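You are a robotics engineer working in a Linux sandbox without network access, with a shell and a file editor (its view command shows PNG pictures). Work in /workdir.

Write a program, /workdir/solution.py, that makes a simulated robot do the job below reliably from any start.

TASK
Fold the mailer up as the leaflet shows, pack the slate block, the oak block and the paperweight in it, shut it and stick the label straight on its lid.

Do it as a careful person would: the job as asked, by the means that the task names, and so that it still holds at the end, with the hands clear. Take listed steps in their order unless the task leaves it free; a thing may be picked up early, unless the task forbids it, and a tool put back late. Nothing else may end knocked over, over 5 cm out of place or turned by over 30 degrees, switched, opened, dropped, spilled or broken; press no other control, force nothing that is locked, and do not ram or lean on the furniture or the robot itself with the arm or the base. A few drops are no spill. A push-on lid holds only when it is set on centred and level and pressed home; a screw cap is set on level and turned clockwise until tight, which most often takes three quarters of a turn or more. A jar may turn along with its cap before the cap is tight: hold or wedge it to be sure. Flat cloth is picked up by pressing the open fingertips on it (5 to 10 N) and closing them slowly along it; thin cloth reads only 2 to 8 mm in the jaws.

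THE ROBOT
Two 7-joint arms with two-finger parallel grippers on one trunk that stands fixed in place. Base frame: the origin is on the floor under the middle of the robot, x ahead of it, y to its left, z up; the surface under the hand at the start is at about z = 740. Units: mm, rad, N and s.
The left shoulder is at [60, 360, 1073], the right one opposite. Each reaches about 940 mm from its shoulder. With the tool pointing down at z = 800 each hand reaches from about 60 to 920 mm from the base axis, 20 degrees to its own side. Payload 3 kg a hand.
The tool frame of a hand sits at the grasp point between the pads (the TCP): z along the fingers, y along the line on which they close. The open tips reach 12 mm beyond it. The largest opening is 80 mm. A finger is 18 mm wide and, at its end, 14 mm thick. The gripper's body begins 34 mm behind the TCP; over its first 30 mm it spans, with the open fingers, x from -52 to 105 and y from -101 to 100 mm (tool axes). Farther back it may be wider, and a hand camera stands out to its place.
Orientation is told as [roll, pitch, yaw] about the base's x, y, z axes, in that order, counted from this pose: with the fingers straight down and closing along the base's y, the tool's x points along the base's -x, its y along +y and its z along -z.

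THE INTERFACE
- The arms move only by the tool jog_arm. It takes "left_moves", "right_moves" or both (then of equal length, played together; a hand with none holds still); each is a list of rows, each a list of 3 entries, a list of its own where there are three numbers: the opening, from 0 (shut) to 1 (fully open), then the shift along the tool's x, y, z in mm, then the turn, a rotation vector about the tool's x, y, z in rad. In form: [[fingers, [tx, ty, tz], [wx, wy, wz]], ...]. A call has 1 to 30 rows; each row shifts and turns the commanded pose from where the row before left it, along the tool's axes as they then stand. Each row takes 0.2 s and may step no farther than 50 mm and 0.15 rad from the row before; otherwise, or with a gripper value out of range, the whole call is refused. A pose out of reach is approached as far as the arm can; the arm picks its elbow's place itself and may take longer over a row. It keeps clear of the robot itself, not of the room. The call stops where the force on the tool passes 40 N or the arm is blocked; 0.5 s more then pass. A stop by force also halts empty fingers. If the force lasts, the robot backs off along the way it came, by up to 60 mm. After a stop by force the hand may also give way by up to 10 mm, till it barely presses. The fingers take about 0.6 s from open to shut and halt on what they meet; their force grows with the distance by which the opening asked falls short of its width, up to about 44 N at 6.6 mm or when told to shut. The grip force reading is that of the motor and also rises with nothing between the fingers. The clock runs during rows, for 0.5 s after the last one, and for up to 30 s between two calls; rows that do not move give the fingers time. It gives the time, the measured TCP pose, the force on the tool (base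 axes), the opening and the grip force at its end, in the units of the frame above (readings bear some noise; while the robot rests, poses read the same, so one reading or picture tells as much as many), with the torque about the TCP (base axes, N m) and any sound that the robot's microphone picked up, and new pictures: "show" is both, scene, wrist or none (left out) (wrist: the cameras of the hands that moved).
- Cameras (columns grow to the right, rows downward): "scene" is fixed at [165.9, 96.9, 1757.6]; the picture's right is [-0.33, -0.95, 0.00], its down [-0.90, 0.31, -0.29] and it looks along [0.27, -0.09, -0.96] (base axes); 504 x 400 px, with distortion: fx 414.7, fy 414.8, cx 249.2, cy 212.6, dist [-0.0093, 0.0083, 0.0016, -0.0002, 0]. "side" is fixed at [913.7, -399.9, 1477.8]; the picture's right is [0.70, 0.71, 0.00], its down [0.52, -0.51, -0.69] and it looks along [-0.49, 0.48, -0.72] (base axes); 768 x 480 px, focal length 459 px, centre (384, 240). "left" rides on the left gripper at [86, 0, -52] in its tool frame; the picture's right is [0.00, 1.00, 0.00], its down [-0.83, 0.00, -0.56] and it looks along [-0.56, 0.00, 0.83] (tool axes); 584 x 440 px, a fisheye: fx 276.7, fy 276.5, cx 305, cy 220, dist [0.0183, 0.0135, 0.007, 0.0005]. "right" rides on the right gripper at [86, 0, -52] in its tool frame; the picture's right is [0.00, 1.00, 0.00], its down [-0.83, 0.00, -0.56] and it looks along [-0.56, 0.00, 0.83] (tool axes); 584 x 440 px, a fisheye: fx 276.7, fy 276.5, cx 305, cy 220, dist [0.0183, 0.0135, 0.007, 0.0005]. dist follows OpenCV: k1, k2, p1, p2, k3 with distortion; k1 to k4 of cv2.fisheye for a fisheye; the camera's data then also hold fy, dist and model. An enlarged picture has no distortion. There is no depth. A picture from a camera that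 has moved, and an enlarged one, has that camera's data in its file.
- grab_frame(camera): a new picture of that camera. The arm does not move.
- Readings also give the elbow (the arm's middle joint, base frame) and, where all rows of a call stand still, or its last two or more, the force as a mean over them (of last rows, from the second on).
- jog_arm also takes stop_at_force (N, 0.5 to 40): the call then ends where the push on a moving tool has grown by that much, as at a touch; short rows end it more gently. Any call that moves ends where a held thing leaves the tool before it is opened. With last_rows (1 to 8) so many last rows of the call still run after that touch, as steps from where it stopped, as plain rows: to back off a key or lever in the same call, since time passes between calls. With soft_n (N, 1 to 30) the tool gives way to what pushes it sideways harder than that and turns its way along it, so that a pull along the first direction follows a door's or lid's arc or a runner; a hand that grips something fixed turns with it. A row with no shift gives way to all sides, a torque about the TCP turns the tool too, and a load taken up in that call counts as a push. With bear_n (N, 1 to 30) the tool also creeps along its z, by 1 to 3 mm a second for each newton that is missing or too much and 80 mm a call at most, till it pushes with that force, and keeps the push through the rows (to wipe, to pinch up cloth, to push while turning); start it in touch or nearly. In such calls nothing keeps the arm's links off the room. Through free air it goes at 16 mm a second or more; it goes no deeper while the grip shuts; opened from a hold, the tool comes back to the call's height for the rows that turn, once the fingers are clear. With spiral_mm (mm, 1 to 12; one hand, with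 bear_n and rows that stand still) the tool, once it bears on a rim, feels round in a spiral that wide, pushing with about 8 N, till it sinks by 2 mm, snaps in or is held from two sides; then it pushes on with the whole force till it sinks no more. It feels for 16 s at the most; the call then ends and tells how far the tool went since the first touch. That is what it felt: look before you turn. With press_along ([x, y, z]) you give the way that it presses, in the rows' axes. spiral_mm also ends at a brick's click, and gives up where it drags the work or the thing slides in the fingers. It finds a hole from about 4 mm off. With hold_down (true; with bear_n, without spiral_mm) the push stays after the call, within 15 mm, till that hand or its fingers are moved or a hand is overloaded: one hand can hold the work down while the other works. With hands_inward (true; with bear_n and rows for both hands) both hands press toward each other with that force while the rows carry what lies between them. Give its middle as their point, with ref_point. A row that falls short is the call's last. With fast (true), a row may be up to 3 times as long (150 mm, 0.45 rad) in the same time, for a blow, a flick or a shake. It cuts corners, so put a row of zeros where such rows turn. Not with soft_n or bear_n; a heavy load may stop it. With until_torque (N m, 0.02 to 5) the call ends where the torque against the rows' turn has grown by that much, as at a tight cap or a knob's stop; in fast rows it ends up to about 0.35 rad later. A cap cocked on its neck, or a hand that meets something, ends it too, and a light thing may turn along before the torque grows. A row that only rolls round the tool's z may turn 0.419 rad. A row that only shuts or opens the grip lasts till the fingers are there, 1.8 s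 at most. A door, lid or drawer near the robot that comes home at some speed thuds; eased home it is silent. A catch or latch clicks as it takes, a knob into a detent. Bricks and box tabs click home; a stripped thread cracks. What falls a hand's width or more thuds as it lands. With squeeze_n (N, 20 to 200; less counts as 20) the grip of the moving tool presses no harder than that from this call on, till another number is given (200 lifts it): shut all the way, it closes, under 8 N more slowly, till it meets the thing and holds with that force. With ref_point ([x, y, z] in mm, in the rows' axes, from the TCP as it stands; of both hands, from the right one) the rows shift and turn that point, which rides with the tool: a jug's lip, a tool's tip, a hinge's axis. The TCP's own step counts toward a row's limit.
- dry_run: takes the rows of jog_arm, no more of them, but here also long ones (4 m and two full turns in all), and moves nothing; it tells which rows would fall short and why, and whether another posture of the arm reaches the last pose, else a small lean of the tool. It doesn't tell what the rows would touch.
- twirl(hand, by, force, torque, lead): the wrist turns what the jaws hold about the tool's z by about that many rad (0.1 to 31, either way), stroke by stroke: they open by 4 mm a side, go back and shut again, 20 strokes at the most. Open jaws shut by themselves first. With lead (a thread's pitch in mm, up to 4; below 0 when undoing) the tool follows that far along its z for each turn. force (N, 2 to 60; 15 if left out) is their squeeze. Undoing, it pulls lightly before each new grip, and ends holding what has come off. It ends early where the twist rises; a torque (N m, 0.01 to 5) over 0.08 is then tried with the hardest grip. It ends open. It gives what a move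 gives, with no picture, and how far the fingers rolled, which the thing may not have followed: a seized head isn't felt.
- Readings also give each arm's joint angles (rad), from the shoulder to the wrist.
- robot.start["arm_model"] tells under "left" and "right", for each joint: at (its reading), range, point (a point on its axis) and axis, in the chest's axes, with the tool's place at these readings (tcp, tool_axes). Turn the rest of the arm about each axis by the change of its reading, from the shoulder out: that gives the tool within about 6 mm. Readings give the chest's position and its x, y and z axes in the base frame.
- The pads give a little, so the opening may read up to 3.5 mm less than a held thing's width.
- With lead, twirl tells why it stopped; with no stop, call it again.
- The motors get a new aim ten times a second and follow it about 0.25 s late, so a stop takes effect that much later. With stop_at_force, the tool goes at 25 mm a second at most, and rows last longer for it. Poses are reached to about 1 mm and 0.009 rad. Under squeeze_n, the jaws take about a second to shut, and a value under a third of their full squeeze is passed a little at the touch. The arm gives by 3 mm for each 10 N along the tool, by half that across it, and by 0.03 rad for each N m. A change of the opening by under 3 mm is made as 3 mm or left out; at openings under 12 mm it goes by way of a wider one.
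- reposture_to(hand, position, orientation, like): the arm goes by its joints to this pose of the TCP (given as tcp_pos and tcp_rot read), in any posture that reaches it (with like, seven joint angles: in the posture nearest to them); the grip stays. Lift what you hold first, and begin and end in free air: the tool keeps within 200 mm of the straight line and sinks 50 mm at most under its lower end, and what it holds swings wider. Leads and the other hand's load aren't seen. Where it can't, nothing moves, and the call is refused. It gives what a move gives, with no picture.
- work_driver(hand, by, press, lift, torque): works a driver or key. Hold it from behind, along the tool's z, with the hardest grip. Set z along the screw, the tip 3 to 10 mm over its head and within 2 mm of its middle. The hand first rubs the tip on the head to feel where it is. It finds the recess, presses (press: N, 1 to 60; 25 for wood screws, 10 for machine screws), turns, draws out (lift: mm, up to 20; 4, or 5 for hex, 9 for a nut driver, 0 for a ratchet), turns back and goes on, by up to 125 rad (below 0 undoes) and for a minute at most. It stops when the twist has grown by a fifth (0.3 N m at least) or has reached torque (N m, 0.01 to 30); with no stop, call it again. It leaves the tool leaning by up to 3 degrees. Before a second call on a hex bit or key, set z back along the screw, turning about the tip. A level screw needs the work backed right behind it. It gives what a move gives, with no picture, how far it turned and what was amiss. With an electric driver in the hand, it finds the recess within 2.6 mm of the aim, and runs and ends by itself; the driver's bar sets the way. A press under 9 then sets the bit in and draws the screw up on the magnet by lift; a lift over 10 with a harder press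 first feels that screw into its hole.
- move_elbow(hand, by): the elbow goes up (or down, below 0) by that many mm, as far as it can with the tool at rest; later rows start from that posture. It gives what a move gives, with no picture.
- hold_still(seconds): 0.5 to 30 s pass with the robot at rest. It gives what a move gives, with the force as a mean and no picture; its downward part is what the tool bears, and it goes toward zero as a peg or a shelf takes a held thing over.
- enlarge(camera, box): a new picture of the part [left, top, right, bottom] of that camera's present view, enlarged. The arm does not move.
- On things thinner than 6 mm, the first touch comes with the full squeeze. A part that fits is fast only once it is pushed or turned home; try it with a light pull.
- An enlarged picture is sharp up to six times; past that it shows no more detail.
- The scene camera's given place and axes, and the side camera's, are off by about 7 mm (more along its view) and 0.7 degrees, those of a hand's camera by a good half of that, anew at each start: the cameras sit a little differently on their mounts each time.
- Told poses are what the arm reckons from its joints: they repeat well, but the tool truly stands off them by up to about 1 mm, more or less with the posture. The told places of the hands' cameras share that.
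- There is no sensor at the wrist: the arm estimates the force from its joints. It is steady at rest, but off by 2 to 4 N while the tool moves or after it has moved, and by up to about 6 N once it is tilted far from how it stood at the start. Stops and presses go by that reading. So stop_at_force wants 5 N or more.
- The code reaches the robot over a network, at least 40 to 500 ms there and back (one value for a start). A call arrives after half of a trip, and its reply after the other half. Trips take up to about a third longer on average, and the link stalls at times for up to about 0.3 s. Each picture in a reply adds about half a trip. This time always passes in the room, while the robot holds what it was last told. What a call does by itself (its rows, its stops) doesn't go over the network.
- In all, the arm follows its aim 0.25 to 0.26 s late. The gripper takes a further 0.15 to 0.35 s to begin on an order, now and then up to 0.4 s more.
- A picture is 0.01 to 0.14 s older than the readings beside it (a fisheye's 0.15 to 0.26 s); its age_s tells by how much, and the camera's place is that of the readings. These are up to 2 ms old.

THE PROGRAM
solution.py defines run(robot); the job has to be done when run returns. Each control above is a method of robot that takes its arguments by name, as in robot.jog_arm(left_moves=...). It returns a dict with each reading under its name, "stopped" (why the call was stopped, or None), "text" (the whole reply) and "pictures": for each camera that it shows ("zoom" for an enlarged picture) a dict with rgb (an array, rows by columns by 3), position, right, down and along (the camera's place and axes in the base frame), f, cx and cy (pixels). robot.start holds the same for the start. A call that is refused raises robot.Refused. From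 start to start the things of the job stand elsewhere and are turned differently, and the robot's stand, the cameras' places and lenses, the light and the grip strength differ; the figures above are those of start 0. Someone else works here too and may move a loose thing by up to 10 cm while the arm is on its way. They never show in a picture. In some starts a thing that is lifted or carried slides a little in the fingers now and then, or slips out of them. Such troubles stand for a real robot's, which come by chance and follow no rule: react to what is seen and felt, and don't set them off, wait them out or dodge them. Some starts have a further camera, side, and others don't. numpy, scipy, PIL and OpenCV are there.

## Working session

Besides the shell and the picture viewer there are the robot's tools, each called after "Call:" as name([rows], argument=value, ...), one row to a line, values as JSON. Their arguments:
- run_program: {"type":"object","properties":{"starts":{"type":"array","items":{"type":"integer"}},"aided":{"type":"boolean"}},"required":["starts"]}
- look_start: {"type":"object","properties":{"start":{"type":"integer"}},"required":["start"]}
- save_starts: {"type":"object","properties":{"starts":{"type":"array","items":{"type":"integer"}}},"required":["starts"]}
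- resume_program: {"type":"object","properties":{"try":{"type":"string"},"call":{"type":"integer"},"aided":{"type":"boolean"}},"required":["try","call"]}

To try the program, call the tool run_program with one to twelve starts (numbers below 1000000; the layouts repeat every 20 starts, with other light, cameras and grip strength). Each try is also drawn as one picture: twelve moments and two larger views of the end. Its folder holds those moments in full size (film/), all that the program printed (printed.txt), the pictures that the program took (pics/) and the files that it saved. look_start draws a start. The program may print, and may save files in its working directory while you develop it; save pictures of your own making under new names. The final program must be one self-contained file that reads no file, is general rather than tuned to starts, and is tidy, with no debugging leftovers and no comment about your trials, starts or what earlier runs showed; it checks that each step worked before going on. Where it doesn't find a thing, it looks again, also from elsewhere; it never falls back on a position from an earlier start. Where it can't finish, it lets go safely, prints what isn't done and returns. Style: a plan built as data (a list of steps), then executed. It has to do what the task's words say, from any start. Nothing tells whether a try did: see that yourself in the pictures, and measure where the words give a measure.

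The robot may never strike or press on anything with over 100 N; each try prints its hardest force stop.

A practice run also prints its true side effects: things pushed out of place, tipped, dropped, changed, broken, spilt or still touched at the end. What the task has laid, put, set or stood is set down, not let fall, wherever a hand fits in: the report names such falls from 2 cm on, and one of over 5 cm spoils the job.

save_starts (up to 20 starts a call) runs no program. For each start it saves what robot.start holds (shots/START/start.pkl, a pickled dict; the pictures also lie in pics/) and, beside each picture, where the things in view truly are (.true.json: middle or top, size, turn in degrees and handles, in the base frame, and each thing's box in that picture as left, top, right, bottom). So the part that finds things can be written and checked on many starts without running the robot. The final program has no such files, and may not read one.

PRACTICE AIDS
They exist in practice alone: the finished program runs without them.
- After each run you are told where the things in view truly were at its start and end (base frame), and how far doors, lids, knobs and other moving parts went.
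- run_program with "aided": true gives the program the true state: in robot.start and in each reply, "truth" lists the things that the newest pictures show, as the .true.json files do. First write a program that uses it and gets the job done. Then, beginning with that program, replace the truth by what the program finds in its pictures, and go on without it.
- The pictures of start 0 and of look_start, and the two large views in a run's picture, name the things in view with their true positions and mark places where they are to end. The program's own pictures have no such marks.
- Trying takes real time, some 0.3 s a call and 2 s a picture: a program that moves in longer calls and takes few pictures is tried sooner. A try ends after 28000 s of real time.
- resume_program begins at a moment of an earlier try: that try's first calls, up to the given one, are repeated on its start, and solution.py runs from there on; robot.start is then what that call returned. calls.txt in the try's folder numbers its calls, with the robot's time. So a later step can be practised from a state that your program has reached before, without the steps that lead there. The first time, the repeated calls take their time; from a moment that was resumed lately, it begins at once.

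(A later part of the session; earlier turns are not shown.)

View /workdir/tmp/a.png

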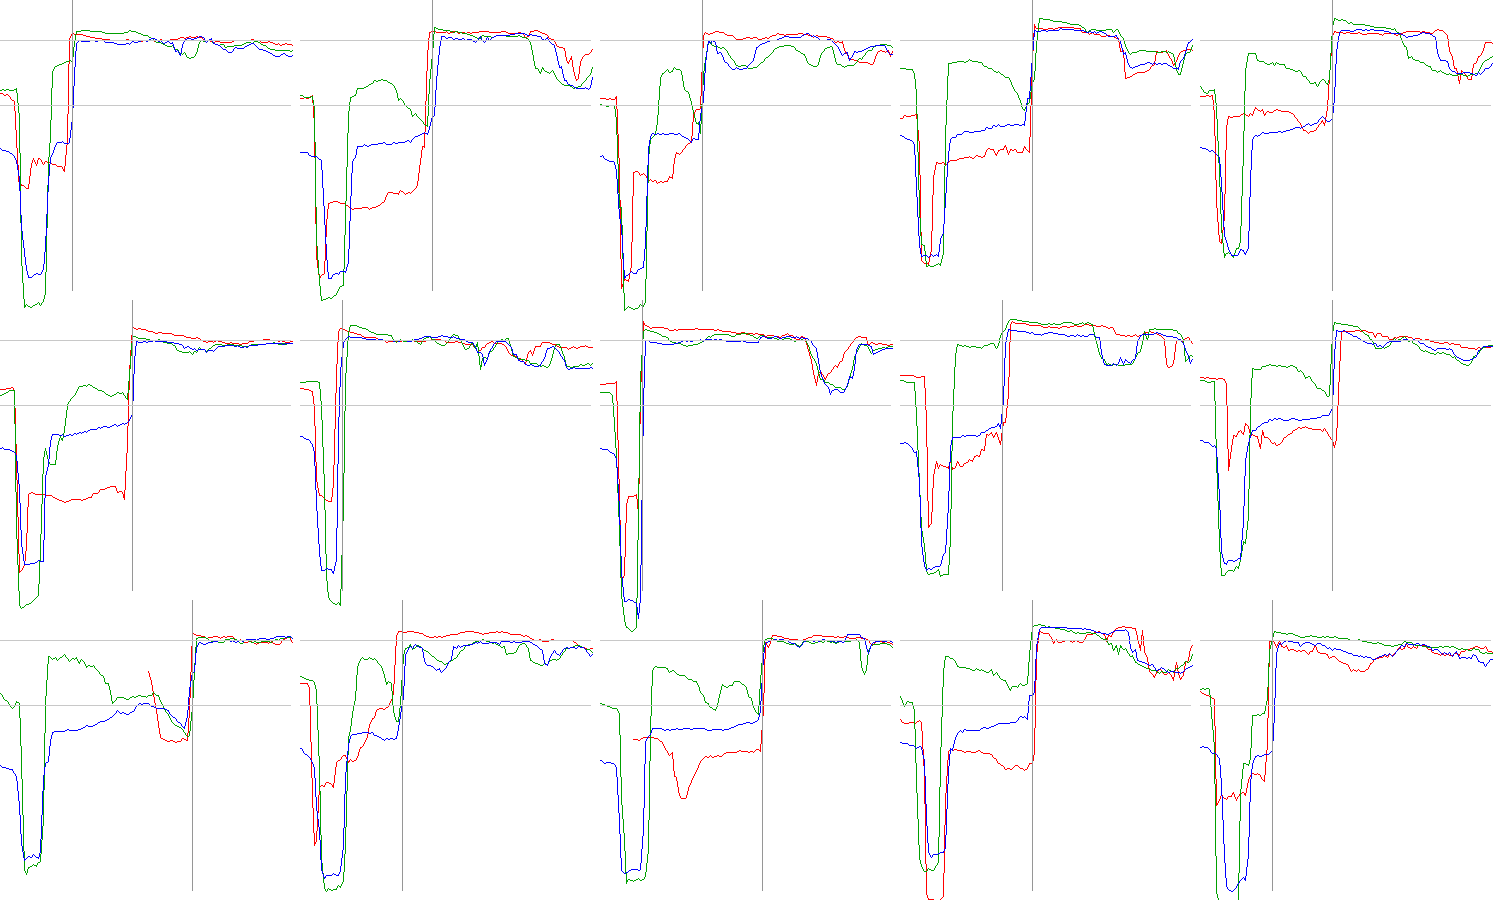

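```bash
cd /workdir && ls -la . src tmp | head -150 && wc -l src/* && ps aux | grep -c fake
```

```text
.:
total 180
drwxr-xr-x  10 agent agent  4096 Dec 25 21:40 .
drwxr-xr-x  22 root  root   4096 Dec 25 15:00 ..
drwxr-xr-x   2 agent agent  4096 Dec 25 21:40 __pycache__
-rwxr-xr-x   1 agent agent   123 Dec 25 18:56 aid.sh
-rw-r--r--   1 agent agent  3839 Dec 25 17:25 chk.py
-rwxr-xr-x   1 agent agent    88 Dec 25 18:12 exp.sh
-rw-r--r--   1 agent agent  2234 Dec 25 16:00 fake.py
-rwxr-xr-x   1 agent agent   191 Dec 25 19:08 fakeall.sh
-rw-r--r--   1 agent agent  3074 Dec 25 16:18 kin.py
-rw-r--r--   1 agent agent  4356 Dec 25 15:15 lib.py
drwxr-xr-x   6 agent agent  4096 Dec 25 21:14 old
drwxr-xr-x   2 agent agent  4096 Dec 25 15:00 pics
drwxr-xr-x 103 agent agent  4096 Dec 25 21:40 runs
drwxr-xr-x  22 agent agent  4096 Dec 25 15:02 shots
-rw-r--r--   1 agent agent 91042 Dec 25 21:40 solution.py
drwxr-xr-x   2 agent agent  4096 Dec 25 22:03 src
drwxr-xr-x   3 agent agent  4096 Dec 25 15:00 start0
drwxr-xr-x   2 agent agent  4096 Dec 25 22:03 tmp
-rw-r--r--   1 agent agent  1698 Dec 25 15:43 vis0.py

src:
total 116
drwxr-xr-x  2 agent agent  4096 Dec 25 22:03 .
drwxr-xr-x 10 agent agent  4096 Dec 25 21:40 ..
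-rw-r--r--  1 agent agent  9296 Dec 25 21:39 10_geo.py
-rw-r--r--  1 agent agent  7389 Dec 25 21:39 15_model.py
-rw-r--r--  1 agent agent  8802 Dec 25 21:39 20_steps.py
-rw-r--r--  1 agent agent  3353 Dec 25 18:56 25_arms.py
-rw-r--r--  1 agent agent 13349 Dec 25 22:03 30_vision.py
-rw-r--r--  1 agent agent  3214 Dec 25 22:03 35_eyes.py
-rw-r--r--  1 agent agent 20243 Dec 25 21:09 40_folds.py
-rw-r--r--  1 agent agent  6235 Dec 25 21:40 45_pack.py
-rw-r--r--  1 agent agent 14291 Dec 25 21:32 50_plan.py
-rw-r--r--  1 agent agent  6431 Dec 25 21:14 60_job.py

tmp:
total 14716
drwxr-xr-x  2 agent agent    4096 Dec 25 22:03 .
drwxr-xr-x 10 agent agent    4096 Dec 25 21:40 ..
-rw-r--r--  1 agent agent  102236 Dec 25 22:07 a.png
-rw-r--r--  1 agent agent    3389 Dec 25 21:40 aided.py
-rw-r--r--  1 agent agent  620668 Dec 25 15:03 b.png
-rw-r--r--  1 agent agent    9960 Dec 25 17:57 base.py
-rw-r--r--  1 agent agent    1690 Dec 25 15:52 d1.py
-rw-r--r--  1 agent agent     603 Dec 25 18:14 d10.py
-rw-r--r--  1 agent agent    1435 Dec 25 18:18 d11.py
-rw-r--r--  1 agent agent     857 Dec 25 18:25 d12.py
-rw-r--r--  1 agent agent    1099 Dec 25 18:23 d13.py
-rw-r--r--  1 agent agent     763 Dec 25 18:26 d14.py
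-rw-r--r--  1 agent agent     626 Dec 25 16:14 d2.py
-rw-r--r--  1 agent agent     701 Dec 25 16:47 d3.py
-rw-r--r--  1 agent agent     764 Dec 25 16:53 d4.py
-rw-r--r--  1 agent agent     835 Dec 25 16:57 d5.py
-rw-r--r--  1 agent agent     464 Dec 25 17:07 d6.py
-rw-r--r--  1 agent agent    1458 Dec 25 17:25 d7.py
-rw-r--r--  1 agent agent    1416 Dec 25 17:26 d8.py
-rw-r--r--  1 agent agent     698 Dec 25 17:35 d9.py
-rw-r--r--  1 agent agent    1388 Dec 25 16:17 dev.py
-rw-r--r--  1 agent agent   11501 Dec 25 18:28 dev2.py
-rw-r--r--  1 agent agent    5020 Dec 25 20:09 dev3.py
-rw-r--r--  1 agent agent    1502 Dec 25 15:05 e1.py
-rw-r--r--  1 agent agent    3842 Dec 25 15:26 e10.py
-rw-r--r--  1 agent agent    2016 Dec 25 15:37 e11.py
-rw-r--r--  1 agent agent    1135 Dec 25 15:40 e12.py
-rw-r--r--  1 agent agent    4548 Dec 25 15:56 e13.py
-rw-r--r--  1 agent agent      54 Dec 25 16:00 e14.py
-rw-r--r--  1 agent agent     554 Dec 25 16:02 e15.py
-rw-r--r--  1 agent agent      38 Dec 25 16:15 e16.py
-rw-r--r--  1 agent agent    1777 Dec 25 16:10 e17.py
-rw-r--r--  1 agent agent    1322 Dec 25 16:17 e18.py
-rw-r--r--  1 agent agent      56 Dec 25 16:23 e19.py
-rw-r--r--  1 agent agent    1388 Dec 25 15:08 e2.py
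-rw-r--r--  1 agent agent    2105 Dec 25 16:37 e20.py
-rw-r--r--  1 agent agent     807 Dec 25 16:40 e21.py
-rw-r--r--  1 agent agent    2318 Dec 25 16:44 e22.py
-rw-r--r--  1 agent agent    1966 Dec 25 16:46 e23.py
-rw-r--r--  1 agent agent     197 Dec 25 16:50 e24.py
-rw-r--r--  1 agent agent     112 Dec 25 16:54 e25.py
-rw-r--r--  1 agent agent     120 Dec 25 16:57 e26.py
-rw-r--r--  1 agent agent     423 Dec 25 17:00 e27.py
-rw-r--r--  1 agent agent    1233 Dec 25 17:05 e28.py
-rw-r--r--  1 agent agent     823 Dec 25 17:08 e29.py
-rw-r--r--  1 agent agent    1424 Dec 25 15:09 e3.py
-rw-r--r--  1 agent agent     476 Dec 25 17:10 e30.py
-rw-r--r--  1 agent agent     699 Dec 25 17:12 e31.py
-rw-r--r--  1 agent agent     827 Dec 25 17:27 e32.py
-rw-r--r--  1 agent agent     528 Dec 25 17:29 e33.py
-rw-r--r--  1 agent agent    1481 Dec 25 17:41 e34.py
-rw-r--r--  1 agent agent     432 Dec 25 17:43 e35.py
-rw-r--r--  1 agent agent    1124 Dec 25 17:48 e36.py
-rw-r--r--  1 agent agent     392 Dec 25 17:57 e37.py
-rw-r--r--  1 agent agent     139 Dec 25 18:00 e38.py
-rw-r--r--  1 agent agent     691 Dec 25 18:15 e39.py
-rw-r--r--  1 agent agent    1751 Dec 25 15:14 e4.py
-rw-r--r--  1 agent agent    1825 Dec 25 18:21 e40.py
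-rw-r--r--  1 agent agent    1027 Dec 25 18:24 e41.py
-rw-r--r--  1 agent agent     348 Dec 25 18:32 e42.py
-rw-r--r--  1 agent agent     734 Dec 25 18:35 e43.py
-rw-r--r--  1 agent agent     742 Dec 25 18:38 e44.py
-rw-r--r--  1 agent agent    1636 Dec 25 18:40 e45.py
-rw-r--r--  1 agent agent    1421 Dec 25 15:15 e5.py
-rw-r--r--  1 agent agent    2154 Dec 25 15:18 e6.py
-rw-r--r--  1 agent agent    1687 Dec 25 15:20 e7.py
-rw-r--r--  1 agent agent    1858 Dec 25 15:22 e8.py
-rw-r--r--  1 agent agent    2323 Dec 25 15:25 e9.py
-rw-r--r--  1 agent agent    1693 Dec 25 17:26 ears.py
-rw-r--r--  1 agent agent     440 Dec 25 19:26 ed.py
-rw-r--r--  1 agent agent    1912 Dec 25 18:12 fake2.py
-rw-r--r--  1 agent agent    2370 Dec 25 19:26 fake3.py
-rw-r--r--  1 agent agent    2624 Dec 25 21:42 fake_0.log
-rw-r--r--  1 agent agent    2350 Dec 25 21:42 fake_0.out
-rw-r--r--  1 agent agent    3141 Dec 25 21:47 fake_1.log
-rw-r--r--  1 agent agent    2451 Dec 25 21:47 fake_1.out
-rw-r--r--  1 agent agent    3305 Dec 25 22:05 fake_10.log
-rw-r--r--  1 agent agent    2397 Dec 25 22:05 fake_10.out
-rw-r--r--  1 agent agent    3863 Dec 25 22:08 fake_11.log
-rw-r--r--  1 agent agent    2467 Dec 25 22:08 fake_11.out
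-rw-r--r--  1 agent agent    2081 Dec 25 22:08 fake_12.log
-rw-r--r--  1 agent agent       0 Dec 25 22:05 fake_12.out
-rw-r--r--  1 agent agent     147 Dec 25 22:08 fake_13.log
-rw-r--r--  1 agent agent       0 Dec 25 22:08 fake_13.out
-rw-r--r--  1 agent agent    3025 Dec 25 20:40 fake_14.log
-rw-r--r--  1 agent agent    2309 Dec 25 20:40 fake_14.out
-rw-r--r--  1 agent agent    2824 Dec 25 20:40 fake_15.log
-rw-r--r--  1 agent agent    2372 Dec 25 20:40 fake_15.out
-rw-r--r--  1 agent agent    3348 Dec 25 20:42 fake_16.log
-rw-r--r--  1 agent agent    2554 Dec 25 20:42 fake_16.out
-rw-r--r--  1 agent agent    2675 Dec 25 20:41 fake_17.log
-rw-r--r--  1 agent agent    2219 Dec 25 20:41 fake_17.out
-rw-r--r--  1 agent agent    3100 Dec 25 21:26 fake_18.log
-rw-r--r--  1 agent agent    2495 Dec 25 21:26 fake_18.out
-rw-r--r--  1 agent agent    2728 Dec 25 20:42 fake_19.log
-rw-r--r--  1 agent agent    2348 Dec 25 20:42 fake_19.out
-rw-r--r--  1 agent agent    2974 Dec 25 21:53 fake_2.log
-rw-r--r--  1 agent agent    2304 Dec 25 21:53 fake_2.out
-rw-r--r--  1 agent agent    3156 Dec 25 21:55 fake_3.log
-rw-r--r--  1 agent agent    2378 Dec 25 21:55 fake_3.out
-rw-r--r--  1 agent agent    2789 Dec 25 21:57 fake_4.log
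-rw-r--r--  1 agent agent    2443 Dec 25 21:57 fake_4.out
-rw-r--r--  1 agent agent    2837 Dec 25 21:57 fake_5.log
-rw-r--r--  1 agent agent    2374 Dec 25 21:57 fake_5.out
-rw-r--r--  1 agent agent    2915 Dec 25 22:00 fake_6.log
-rw-r--r--  1 agent agent    2270 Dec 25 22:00 fake_6.out
-rw-r--r--  1 agent agent    2667 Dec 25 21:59 fake_7.log
-rw-r--r--  1 agent agent    2263 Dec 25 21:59 fake_7.out
-rw-r--r--  1 agent agent    2644 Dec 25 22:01 fake_8.log
-rw-r--r--  1 agent agent    2181 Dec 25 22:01 fake_8.out
  254 src/10_geo.py
  136 src/15_model.py
  146 src/20_steps.py
   71 src/25_arms.py
  235 src/30_vision.py
   56 src/35_eyes.py
  359 src/40_folds.py
  109 src/45_pack.py
  247 src/50_plan.py
  142 src/60_job.py
 1755 total
7
```

```bash
cd /workdir && cat src/10_geo.py src/15_model.py
```

```text
from collections import Counter, namedtuple
from dataclasses import dataclass, replace
from functools import partial
from itertools import product

import cv2
import numpy as np
from scipy.optimize import least_squares
from scipy.spatial import cKDTree
from scipy.spatial.transform import Rotation

X, Y, Z = np.eye(3)
HANDS = ('left', 'right')
TABLE = 740.
FULL = 80.                      # the jaws' largest opening
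DOWN = np.diag([-1., 1., -1.])  # the tool's axes at zero roll, pitch and yaw


class Setback(Exception):
    """A step did not do what it was meant to do."""


# ================================================================ geometry
# Lengths are in mm and angles in degrees. A pose is (position, tool axes, opening of the jaws).

def vec(*v):
    return np.array(v, float)


def unit(v):
    return np.asarray(v, float) / np.linalg.norm(v)


def cross_matrix(v):
    return np.array([[0, -v[2], v[1]], [v[2], 0, -v[0]], [-v[1], v[0], 0]])


def rot(axis, degrees):
    K, angle = cross_matrix(unit(axis)), np.radians(degrees)
    return np.eye(3) + np.sin(angle) * K + (1 - np.cos(angle)) * K @ K


def wrapped(angle, period=360):
    return (angle + period / 2) % period - period / 2


def level_grid(xs, ys, z):
    return np.stack(np.broadcast_arrays(xs[:, None], ys[None], np.float64(TABLE + z)), -1)


def attitude(camera, lean=0., towards=0.):
    """Tool axes of a hand that points down with its camera at the bearing `camera`, and then has
    its wrist leant by `lean` towards the bearing `towards` (counted from x to y)."""
    return rot(rot(Z, towards) @ Y, lean) @ rot(Z, camera + 180) @ DOWN


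def shifted(pose, x=0., y=0., z=0.):
    return pose[0] + vec(x, y, z), pose[1], pose[2]


def backed(pose, distance):
    return pose[0] - distance * pose[1][:, 2], pose[1], pose[2]


def opened(pose, opening):
    return pose[0], pose[1], opening


def mirrored(pose):
    return pose[0] * (-1, 1, 1), np.diag([-1, 1, 1]) @ pose[1] @ np.diag([1, -1, 1]), pose[2]


class Place:
    """Where a thing stands on the table. With side = -1, poses in its frame are mirrored in x."""

    def __init__(self, x, y, yaw, side=1, lean=0):
        self.x, self.y, self.yaw, self.side = x, y, yaw, side
        self.origin, self.axes = vec(x, y, TABLE), rot(Z, yaw) @ rot(X, -lean) * (side, 1, 1)

    def seen_from(self, side):
        return Place(self.x, self.y, self.yaw, side)

    def points(self, local):
        return self.origin + np.asarray(local) @ self.axes.T

    def local(self, points):
        return (np.asarray(points) - self.origin) @ self.axes

    def pose(self, local):
        return self.points(local[0]), self.axes @ local[1] * (1, self.side, 1), local[2]

    def local_pose(self, pose):
        return self.local(pose[0]), self.axes.T @ pose[1] * (1, self.side, 1), pose[2]

    def towards(self, other, share):
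        return Place(self.x + share * (other.x - self.x), self.y + share * (other.y - self.y),
                     self.yaw + share * self.turn_to(other), self.side)

    def distance(self, other):
        return np.hypot(other.x - self.x, other.y - self.y)

    def turn_to(self, other, period=360):
        return wrapped(other.yaw - self.yaw, period)


BASE = Place(0, 0, 0)


# ---------------------------------------------------------------- the fingers

def finger_towards(R, direction):
    return 1 if R[:, 1] @ direction > 0 else -1


def support(R, points, push):
    """How far ahead, along `push`, the foremost of these points of the tool lies."""
    return (np.array(points, float) @ R.T @ push).max() * push


def tip_at(point, push, R, opening=0., finger=0):
    """The pose whose fingertip (+1 or -1; 0 for both) pushes on a face at `point`."""
    ys = (finger * opening / 2, finger * (opening / 2 + 14)) if finger else (-opening / 2 - 14, opening / 2 + 14)
    corners = np.array([(x, y, 12.) for x in (-8.7, 8.7) for y in ys])
    middle = corners.mean(0)
    return point - support(R, corners - middle, push) - R @ middle, R, opening


# ---------------------------------------------------------------- the mailer
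# Its frame: x along the long walls, y towards the lid, z up from the table.

BOARD = 3.
FRONT_EDGE, LID_EDGE, TUCK_EDGE, FLAP_EDGE = -118.3, 218., 280., 232.5


def make_panels():
    """name: (parent, a point on the crease, the crease's axis, the outline on the flat blank)"""
    def whole(*half):
        return list(half) + [(-x, y) for x, y in half[::-1]]

    panels = {
        'floor': (None, (0, 0), X, whole((93.3, -51.5), (93.3, 51.5))),
        'front': ('floor', (0, -51.5), -X, whole((90, -51.5), (90, -118.3), (11, -118.3), (9, -112.5), (4, -108.3))),
        'back': ('floor', (0, 51.5), X, whole((90, 51.5), (90, 118.3))),
        'lid': ('back', (0, 118.3), X, whole((82, 118.3), (82, 218))),
        'tuck': ('lid', (0, 218), X, whole((77.5, 218), (77.5, 260), (74, 270), (62, 279), (53, 280))),
    }
    ear = [(90, 54.7), (132.5, 54.7), (137.5, 59.5), (137.5, 100), (112, 115), (90, 115.5)]
    wing = [(82, 121), (96, 126), (108, 132), (119, 141), (130, 153), (140, 165.5), (140, 192), (82, 213)]
    for s in (1, -1):
        for name, parent, crease, outline in (
                ('front ear', 'front', 90, [(x, -y) for x, y in ear]),
                ('back ear', 'back', 90, ear),
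                ('outer', 'floor', 93.3, [(93.3, -53), (160.3, -53), (160.3, 53), (93.3, 53)]),
                ('rim', ('outer', s), 160.3, [(160.3, -50), (167.1, -50), (167.1, 50), (160.3, 50)]),
                ('inner', ('rim', s), 167.1, [(167.1, -48.5), (232.5, -45.3), (232.5, 45.3), (167.1, 48.5)]),
                ('wing', 'lid', 82, wing)):
            panels[name, s] = (parent, (s * crease, 0), -s * Y, [(s * x, y) for x, y in outline])
    return panels


PANELS = make_panels()


def panel_frame(name, angles):
    """(R, t) that takes points of the flat blank on this panel to where they are once folded."""
    parent, point, axis, _ = PANELS[name]
    if parent is None:
        return np.eye(3), np.zeros(3)
    R, t = panel_frame(parent, angles)
    if not angles.get(name):
        return R, t
    turn, pivot = rot(axis, angles[name]), vec(*point, BOARD / 2)
    return R @ turn, t + R @ (pivot - turn @ pivot)


def on_panel(name, angles, x, y, z=0.):
    R, t = panel_frame(name, angles)
    return t + R @ vec(x, y, z)


def panel_normal(name, angles):
    return panel_frame(name, angles)[0][:, 2]


def along_outline(outline, spacing):
    corners = np.array(outline, float)
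    return np.vstack([np.linspace(a, b, 1 + int(np.linalg.norm(b - a) / spacing), endpoint=False)
                      for a, b in zip(corners, np.roll(corners, -1, 0))])


def mailer_points(angles):
    """A coarse cloud of points on the mailer, in its own frame."""
    clouds = []
    for name, (_, _, _, outline) in PANELS.items():
        R, t = panel_frame(name, angles)
        flat = along_outline(outline, 35)
        flat = np.vstack([flat, (flat[::2] + flat.mean(0)) / 2])
        clouds.append(np.c_[flat, np.full(len(flat), BOARD / 2)] @ R.T + t)
    return np.vstack(clouds)


def mirrored_angles(angles, side):
    return {(name[0], name[1] * side) if isinstance(name, tuple) else name: angle for name, angle in angles.items()}


# ---------------------------------------------------------------- the other things

BLOCKS = {'slate block': (70, 34, 16), 'oak block': (56, 44, 16), 'paperweight': (52, 40, 18)}
LABEL_WIDTH, LABEL_LENGTH, FEEDER_TOP = 60., 85., 75.
TABLE_WIDTH, LEAFLET_LEAN = 895., 27.


def rectangle(length, width):
    return np.array([(1, 1), (-1, 1), (-1, -1), (1, -1)]) * (length / 2, width / 2)


def block_box(name, place):
    length, width, height = BLOCKS[name]
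    return place, (-length / 2, -width / 2, 0), (length / 2, width / 2, height)


@dataclass
class World:
    """What is known of the table and of the things on it."""
    mailer: Place
    angles: dict        # how far each panel is folded
    blocks: dict        # the places of those that are not yet packed
    feeder: Place       # of the label on it, whose free end points along -y
    edge: float         # x of the table's near edge
    bench: float        # y of the table's right edge, beside the bench
    leaflet: Place      # of the middle of its foot, in the plane of the leaning sheet
    latched: tuple = ()     # the ends at which a tab has clicked home
    labelled: bool = False

    def folded(self, angles):
        return replace(self, angles={**self.angles, **angles})

    def with_latched(self, end):
        return replace(self, latched=(*self.latched, end))

    def locked(self, end):
        return end in self.latched and self.angles['outer', end] > 75

    def fixtures(self):
        """Boxes round the wall, the bench and what stands on it, the leaflet, the feeder and the camera's mast."""
        far = 2000
        return [(BASE, (-far, self.bench + TABLE_WIDTH, -far), (far, far, far)),
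                (BASE, (self.edge - 20, -far, -far), (far, self.bench - 22, 125)),
                (BASE, (self.edge + 380, -far, 0), (far, self.bench - 30, 240)),
                (self.leaflet, (-235, -12, 0), (235, 200, 315)),
                (self.feeder, (-60, -18, 0), (60, 100, FEEDER_TOP)),
                (BASE, (-190, -20, -far), (-150, 20, far))]


# ================================================================ a model of the arms and the room

class Linkage:
    """Kinematics of one arm, for many postures (rows of joint angles) at a time."""

    # Balls that cover the hand, in the tool's frame: x, y, z and radius.
    HAND = np.array([(0, 0, z, 46) for z in (-245, -210, -175, -140)]
                    + [(0, y, -62, 28) for y in np.linspace(-75, 75, 7)]
                    + [(93, 0, -60, 20), (74, 0, -73, 14), (54, 0, -87, 14), (-32, 0, -62, 22)]
                    + [(0, y, z, 14) for y in (-47, 47) for z in (-2, -22)], float)
    SHOULDERS = np.array([(0, y, -88, 34) for y in (-72, -40, 40, 72)], float)

    def __init__(self, start, hand):
        model, chest = start['arm_model'][hand], vec(*start['chest position'])
        self.at, self.range = np.array(model['at']), np.array(model['range'])
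        self.points = np.array(model['point']) + chest
        self.axes = np.array([unit(axis) for axis in model['axis']])
        self.crosses = [cross_matrix(axis) for axis in self.axes]
        self.tcp, self.tool = np.array(model['tcp']) + chest, np.array(model['tool_axes']).T
        self.handedness = 1 if hand == 'right' else -1
        self.rest = vec(0, -.3, 0, 2.55, 0, .87, 0)
        self.seeds = np.random.default_rng(0).uniform([-2, -1.2, -2.4, 1.2, -2, 0, -3], [2, 1.2, 2.4, 2.8, 2, 2.4, 1.5], (70, 7))

    def forward(self, q):
        R, t = np.tile(np.eye(3), (len(q), 1, 1)), np.zeros((len(q), 3))
        points, axes = np.empty((2, len(q), 7, 3))
        sines, cosines = np.sin(q - self.at)[:, :, None, None], np.cos(q - self.at)[:, :, None, None]
        for i, K in enumerate(self.crosses):
            points[:, i], axes[:, i] = R @ self.points[i] + t, R @ self.axes[i]
            R = R @ (np.eye(3) + sines[:, i] * K + (1 - cosines[:, i]) * (K @ K))
            t = points[:, i] - R @ self.points[i]
        return R @ self.tcp + t, R @ self.tool, points, axes

    @staticmethod
    def jacobian(tcp, points, axes):
        return np.concatenate([np.cross(axes, tcp[:, None] - points) / 300, axes], 2)

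    def agility(self, q):
        """How far the postures are from singular ones, near which the arm may swing unforeseeably."""
        tcp, _, points, axes = self.forward(q)
        J = self.jacobian(tcp, points, axes)
        return np.sqrt(abs(np.linalg.eigvalsh(J.transpose(0, 2, 1) @ J)[:, 0]))

    def follow(self, q, p, R, rounds=2):
        """The postures after the least change that takes the tool to a pose, and how far they miss it."""
        for _ in range(rounds):
            tcp, tool, points, axes = self.forward(q)
            error = np.c_[(p - tcp) / 300, Rotation.from_matrix(R @ tool.transpose(0, 2, 1)).as_rotvec()]
            J = self.jacobian(tcp, points, axes)
            change = (J @ np.linalg.solve(J.transpose(0, 2, 1) @ J + 1e-3 * np.eye(6), error[:, :, None]))[:, :, 0]
            q = q + change / np.maximum(1, abs(change).max(1, keepdims=True) / .5)
        return q, 300 * np.linalg.norm(error, axis=1)

    def postures(self, p, R, known):
        """Postures of many kinds that reach a pose, the one next to `known` first."""
        q = np.vstack([known, self.rest, self.seeds])
        for _ in range(18):
            q, miss = self.follow(np.clip(q, *self.range.T), p, R, 1)
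        found = []
        for candidate in q[(miss < 2) & (self.slack(q) > .05)]:
            if all(abs(candidate - other).max() > .25 for other in found):
                found.append(candidate)
        return np.array(found).reshape(-1, 7)

    def slack(self, q):
        """How far the joints are from their ends, and the elbow from being straight (rad)."""
        return np.minimum(np.minimum(q - self.range[:, 0], self.range[:, 1] - q).min(-1), q[..., 3] - .55)

    def wander(self, way):
        """How far the tool strays from the straight line on a way through postures, and how far it sinks below its ends."""
        tcps = self.forward(way.reshape(-1, 7))[0].reshape(*way.shape[:-1], 3)
        astray = np.linalg.norm(tcps - np.linspace(tcps[0], tcps[-1], len(tcps)), axis=-1).max(0)
        return astray, np.minimum(tcps[0], tcps[-1])[..., 2] - tcps[..., 2].min(0)

    def stations(self, start, end):
        """Postures on the straight way between two, so close together that the controller takes no other way."""
        for count in range(1, 7):
            stops = np.linspace(start, end, count + 1)
            astray, sink = self.wander(np.linspace(stops[:-1], stops[1:], 9))
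            if astray.max() < 130 and sink.max() < 25:
                break
        return stops[1:-1]

    def balls(self, q):
        """Balls (x, y, z, radius) that cover the arm: 7 on its pillar and upper arm, 17 on the forearm, then the hand."""
        tcp, tool, points, axes = self.forward(q)
        shoulder, elbow, wrist, hub = points[:, 1], points[:, 3], points[:, 4], self.handedness * axes[:, 5]
        back = axes[:, 4] * np.sign((axes[:, 4] * (elbow - wrist)).sum(1, keepdims=True))
        rods = [(shoulder - 280 * Z, shoulder, 75, 4), (.7 * shoulder + .3 * points[:, 2], points[:, 2], 62, 3),
                (elbow - 55 * axes[:, 3], elbow + 55 * axes[:, 3], 58, 3), (wrist + 210 * back, elbow, 60, 4),
                (wrist + 90 * hub + 30 * back, wrist + 50 * hub + 200 * back, 36, 5),
                (wrist, wrist + 80 * hub, 52, 3), (wrist, tcp - 207 * tool[:, :, 2], 48, 2)]
        centres = [np.linspace(a, b, count, axis=1) for a, b, _, count in rods]
        centres.append(tcp[:, None] + self.HAND[:, :3] @ tool.transpose(0, 2, 1))
        radii = np.r_[np.repeat([rod[2] for rod in rods], [rod[3] for rod in rods]), self.HAND[:, 3]]
        return np.dstack([np.concatenate(centres, 1), np.broadcast_to(radii, (len(q), len(radii)))])


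PILLAR, UPPER_ARM, FOREARM, ARM, HAND = slice(0, 4), slice(0, 7), slice(7, 24), slice(0, 24), slice(24, None)


def as_balls(points):
    return np.c_[points, np.zeros(len(points))]


def gap(a, b):
    """The least gap between two sets of balls, for each posture."""
    a, b = (np.float32(balls - (500, 0, 900, 0)) for balls in (a, b))
    p, q = a[..., :3], np.swapaxes(b[..., :3], -1, -2)
    squares = (p * p).sum(-1, keepdims=True) + (q * q).sum(-2, keepdims=True) - 2 * p @ q
    return (np.sqrt(abs(squares)) - a[..., :, None, 3] - b[..., None, :, 3]).min((-1, -2))


def gap_between_arms(a, b):
    """How near the hands come to each other is settled by the poses, so it is left out."""
    return np.minimum(gap(a[..., ARM, :], b), gap(a[..., HAND, :], b[..., ARM, :]))


def clearance(balls, boxes):
    """The least gap between balls and upright boxes (place, lower corner, upper corner)."""
    least = np.full(balls.shape[:-2], 999.)
    for place, lower, upper in boxes:
        local = place.local(balls[..., :3])
        beyond = np.maximum(np.subtract(lower, local), local - upper)
        outside = np.linalg.norm(np.maximum(beyond, 0), axis=-1) + np.minimum(beyond.max(-1), 0)
        least = np.minimum(least, (outside - balls[..., 3]).min(-1))
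    return least


def cloud_clearance(balls, cloud):
    gaps = np.full(balls.shape[:-1], 999.)
    near = np.linalg.norm(np.maximum(np.maximum(cloud.mins - balls[..., :3], balls[..., :3] - cloud.maxes), 0), axis=-1) < 130
    gaps[near] = cloud.query(balls[near][:, :3])[0] - balls[near][:, 3]
    return gaps.min(-1)
```

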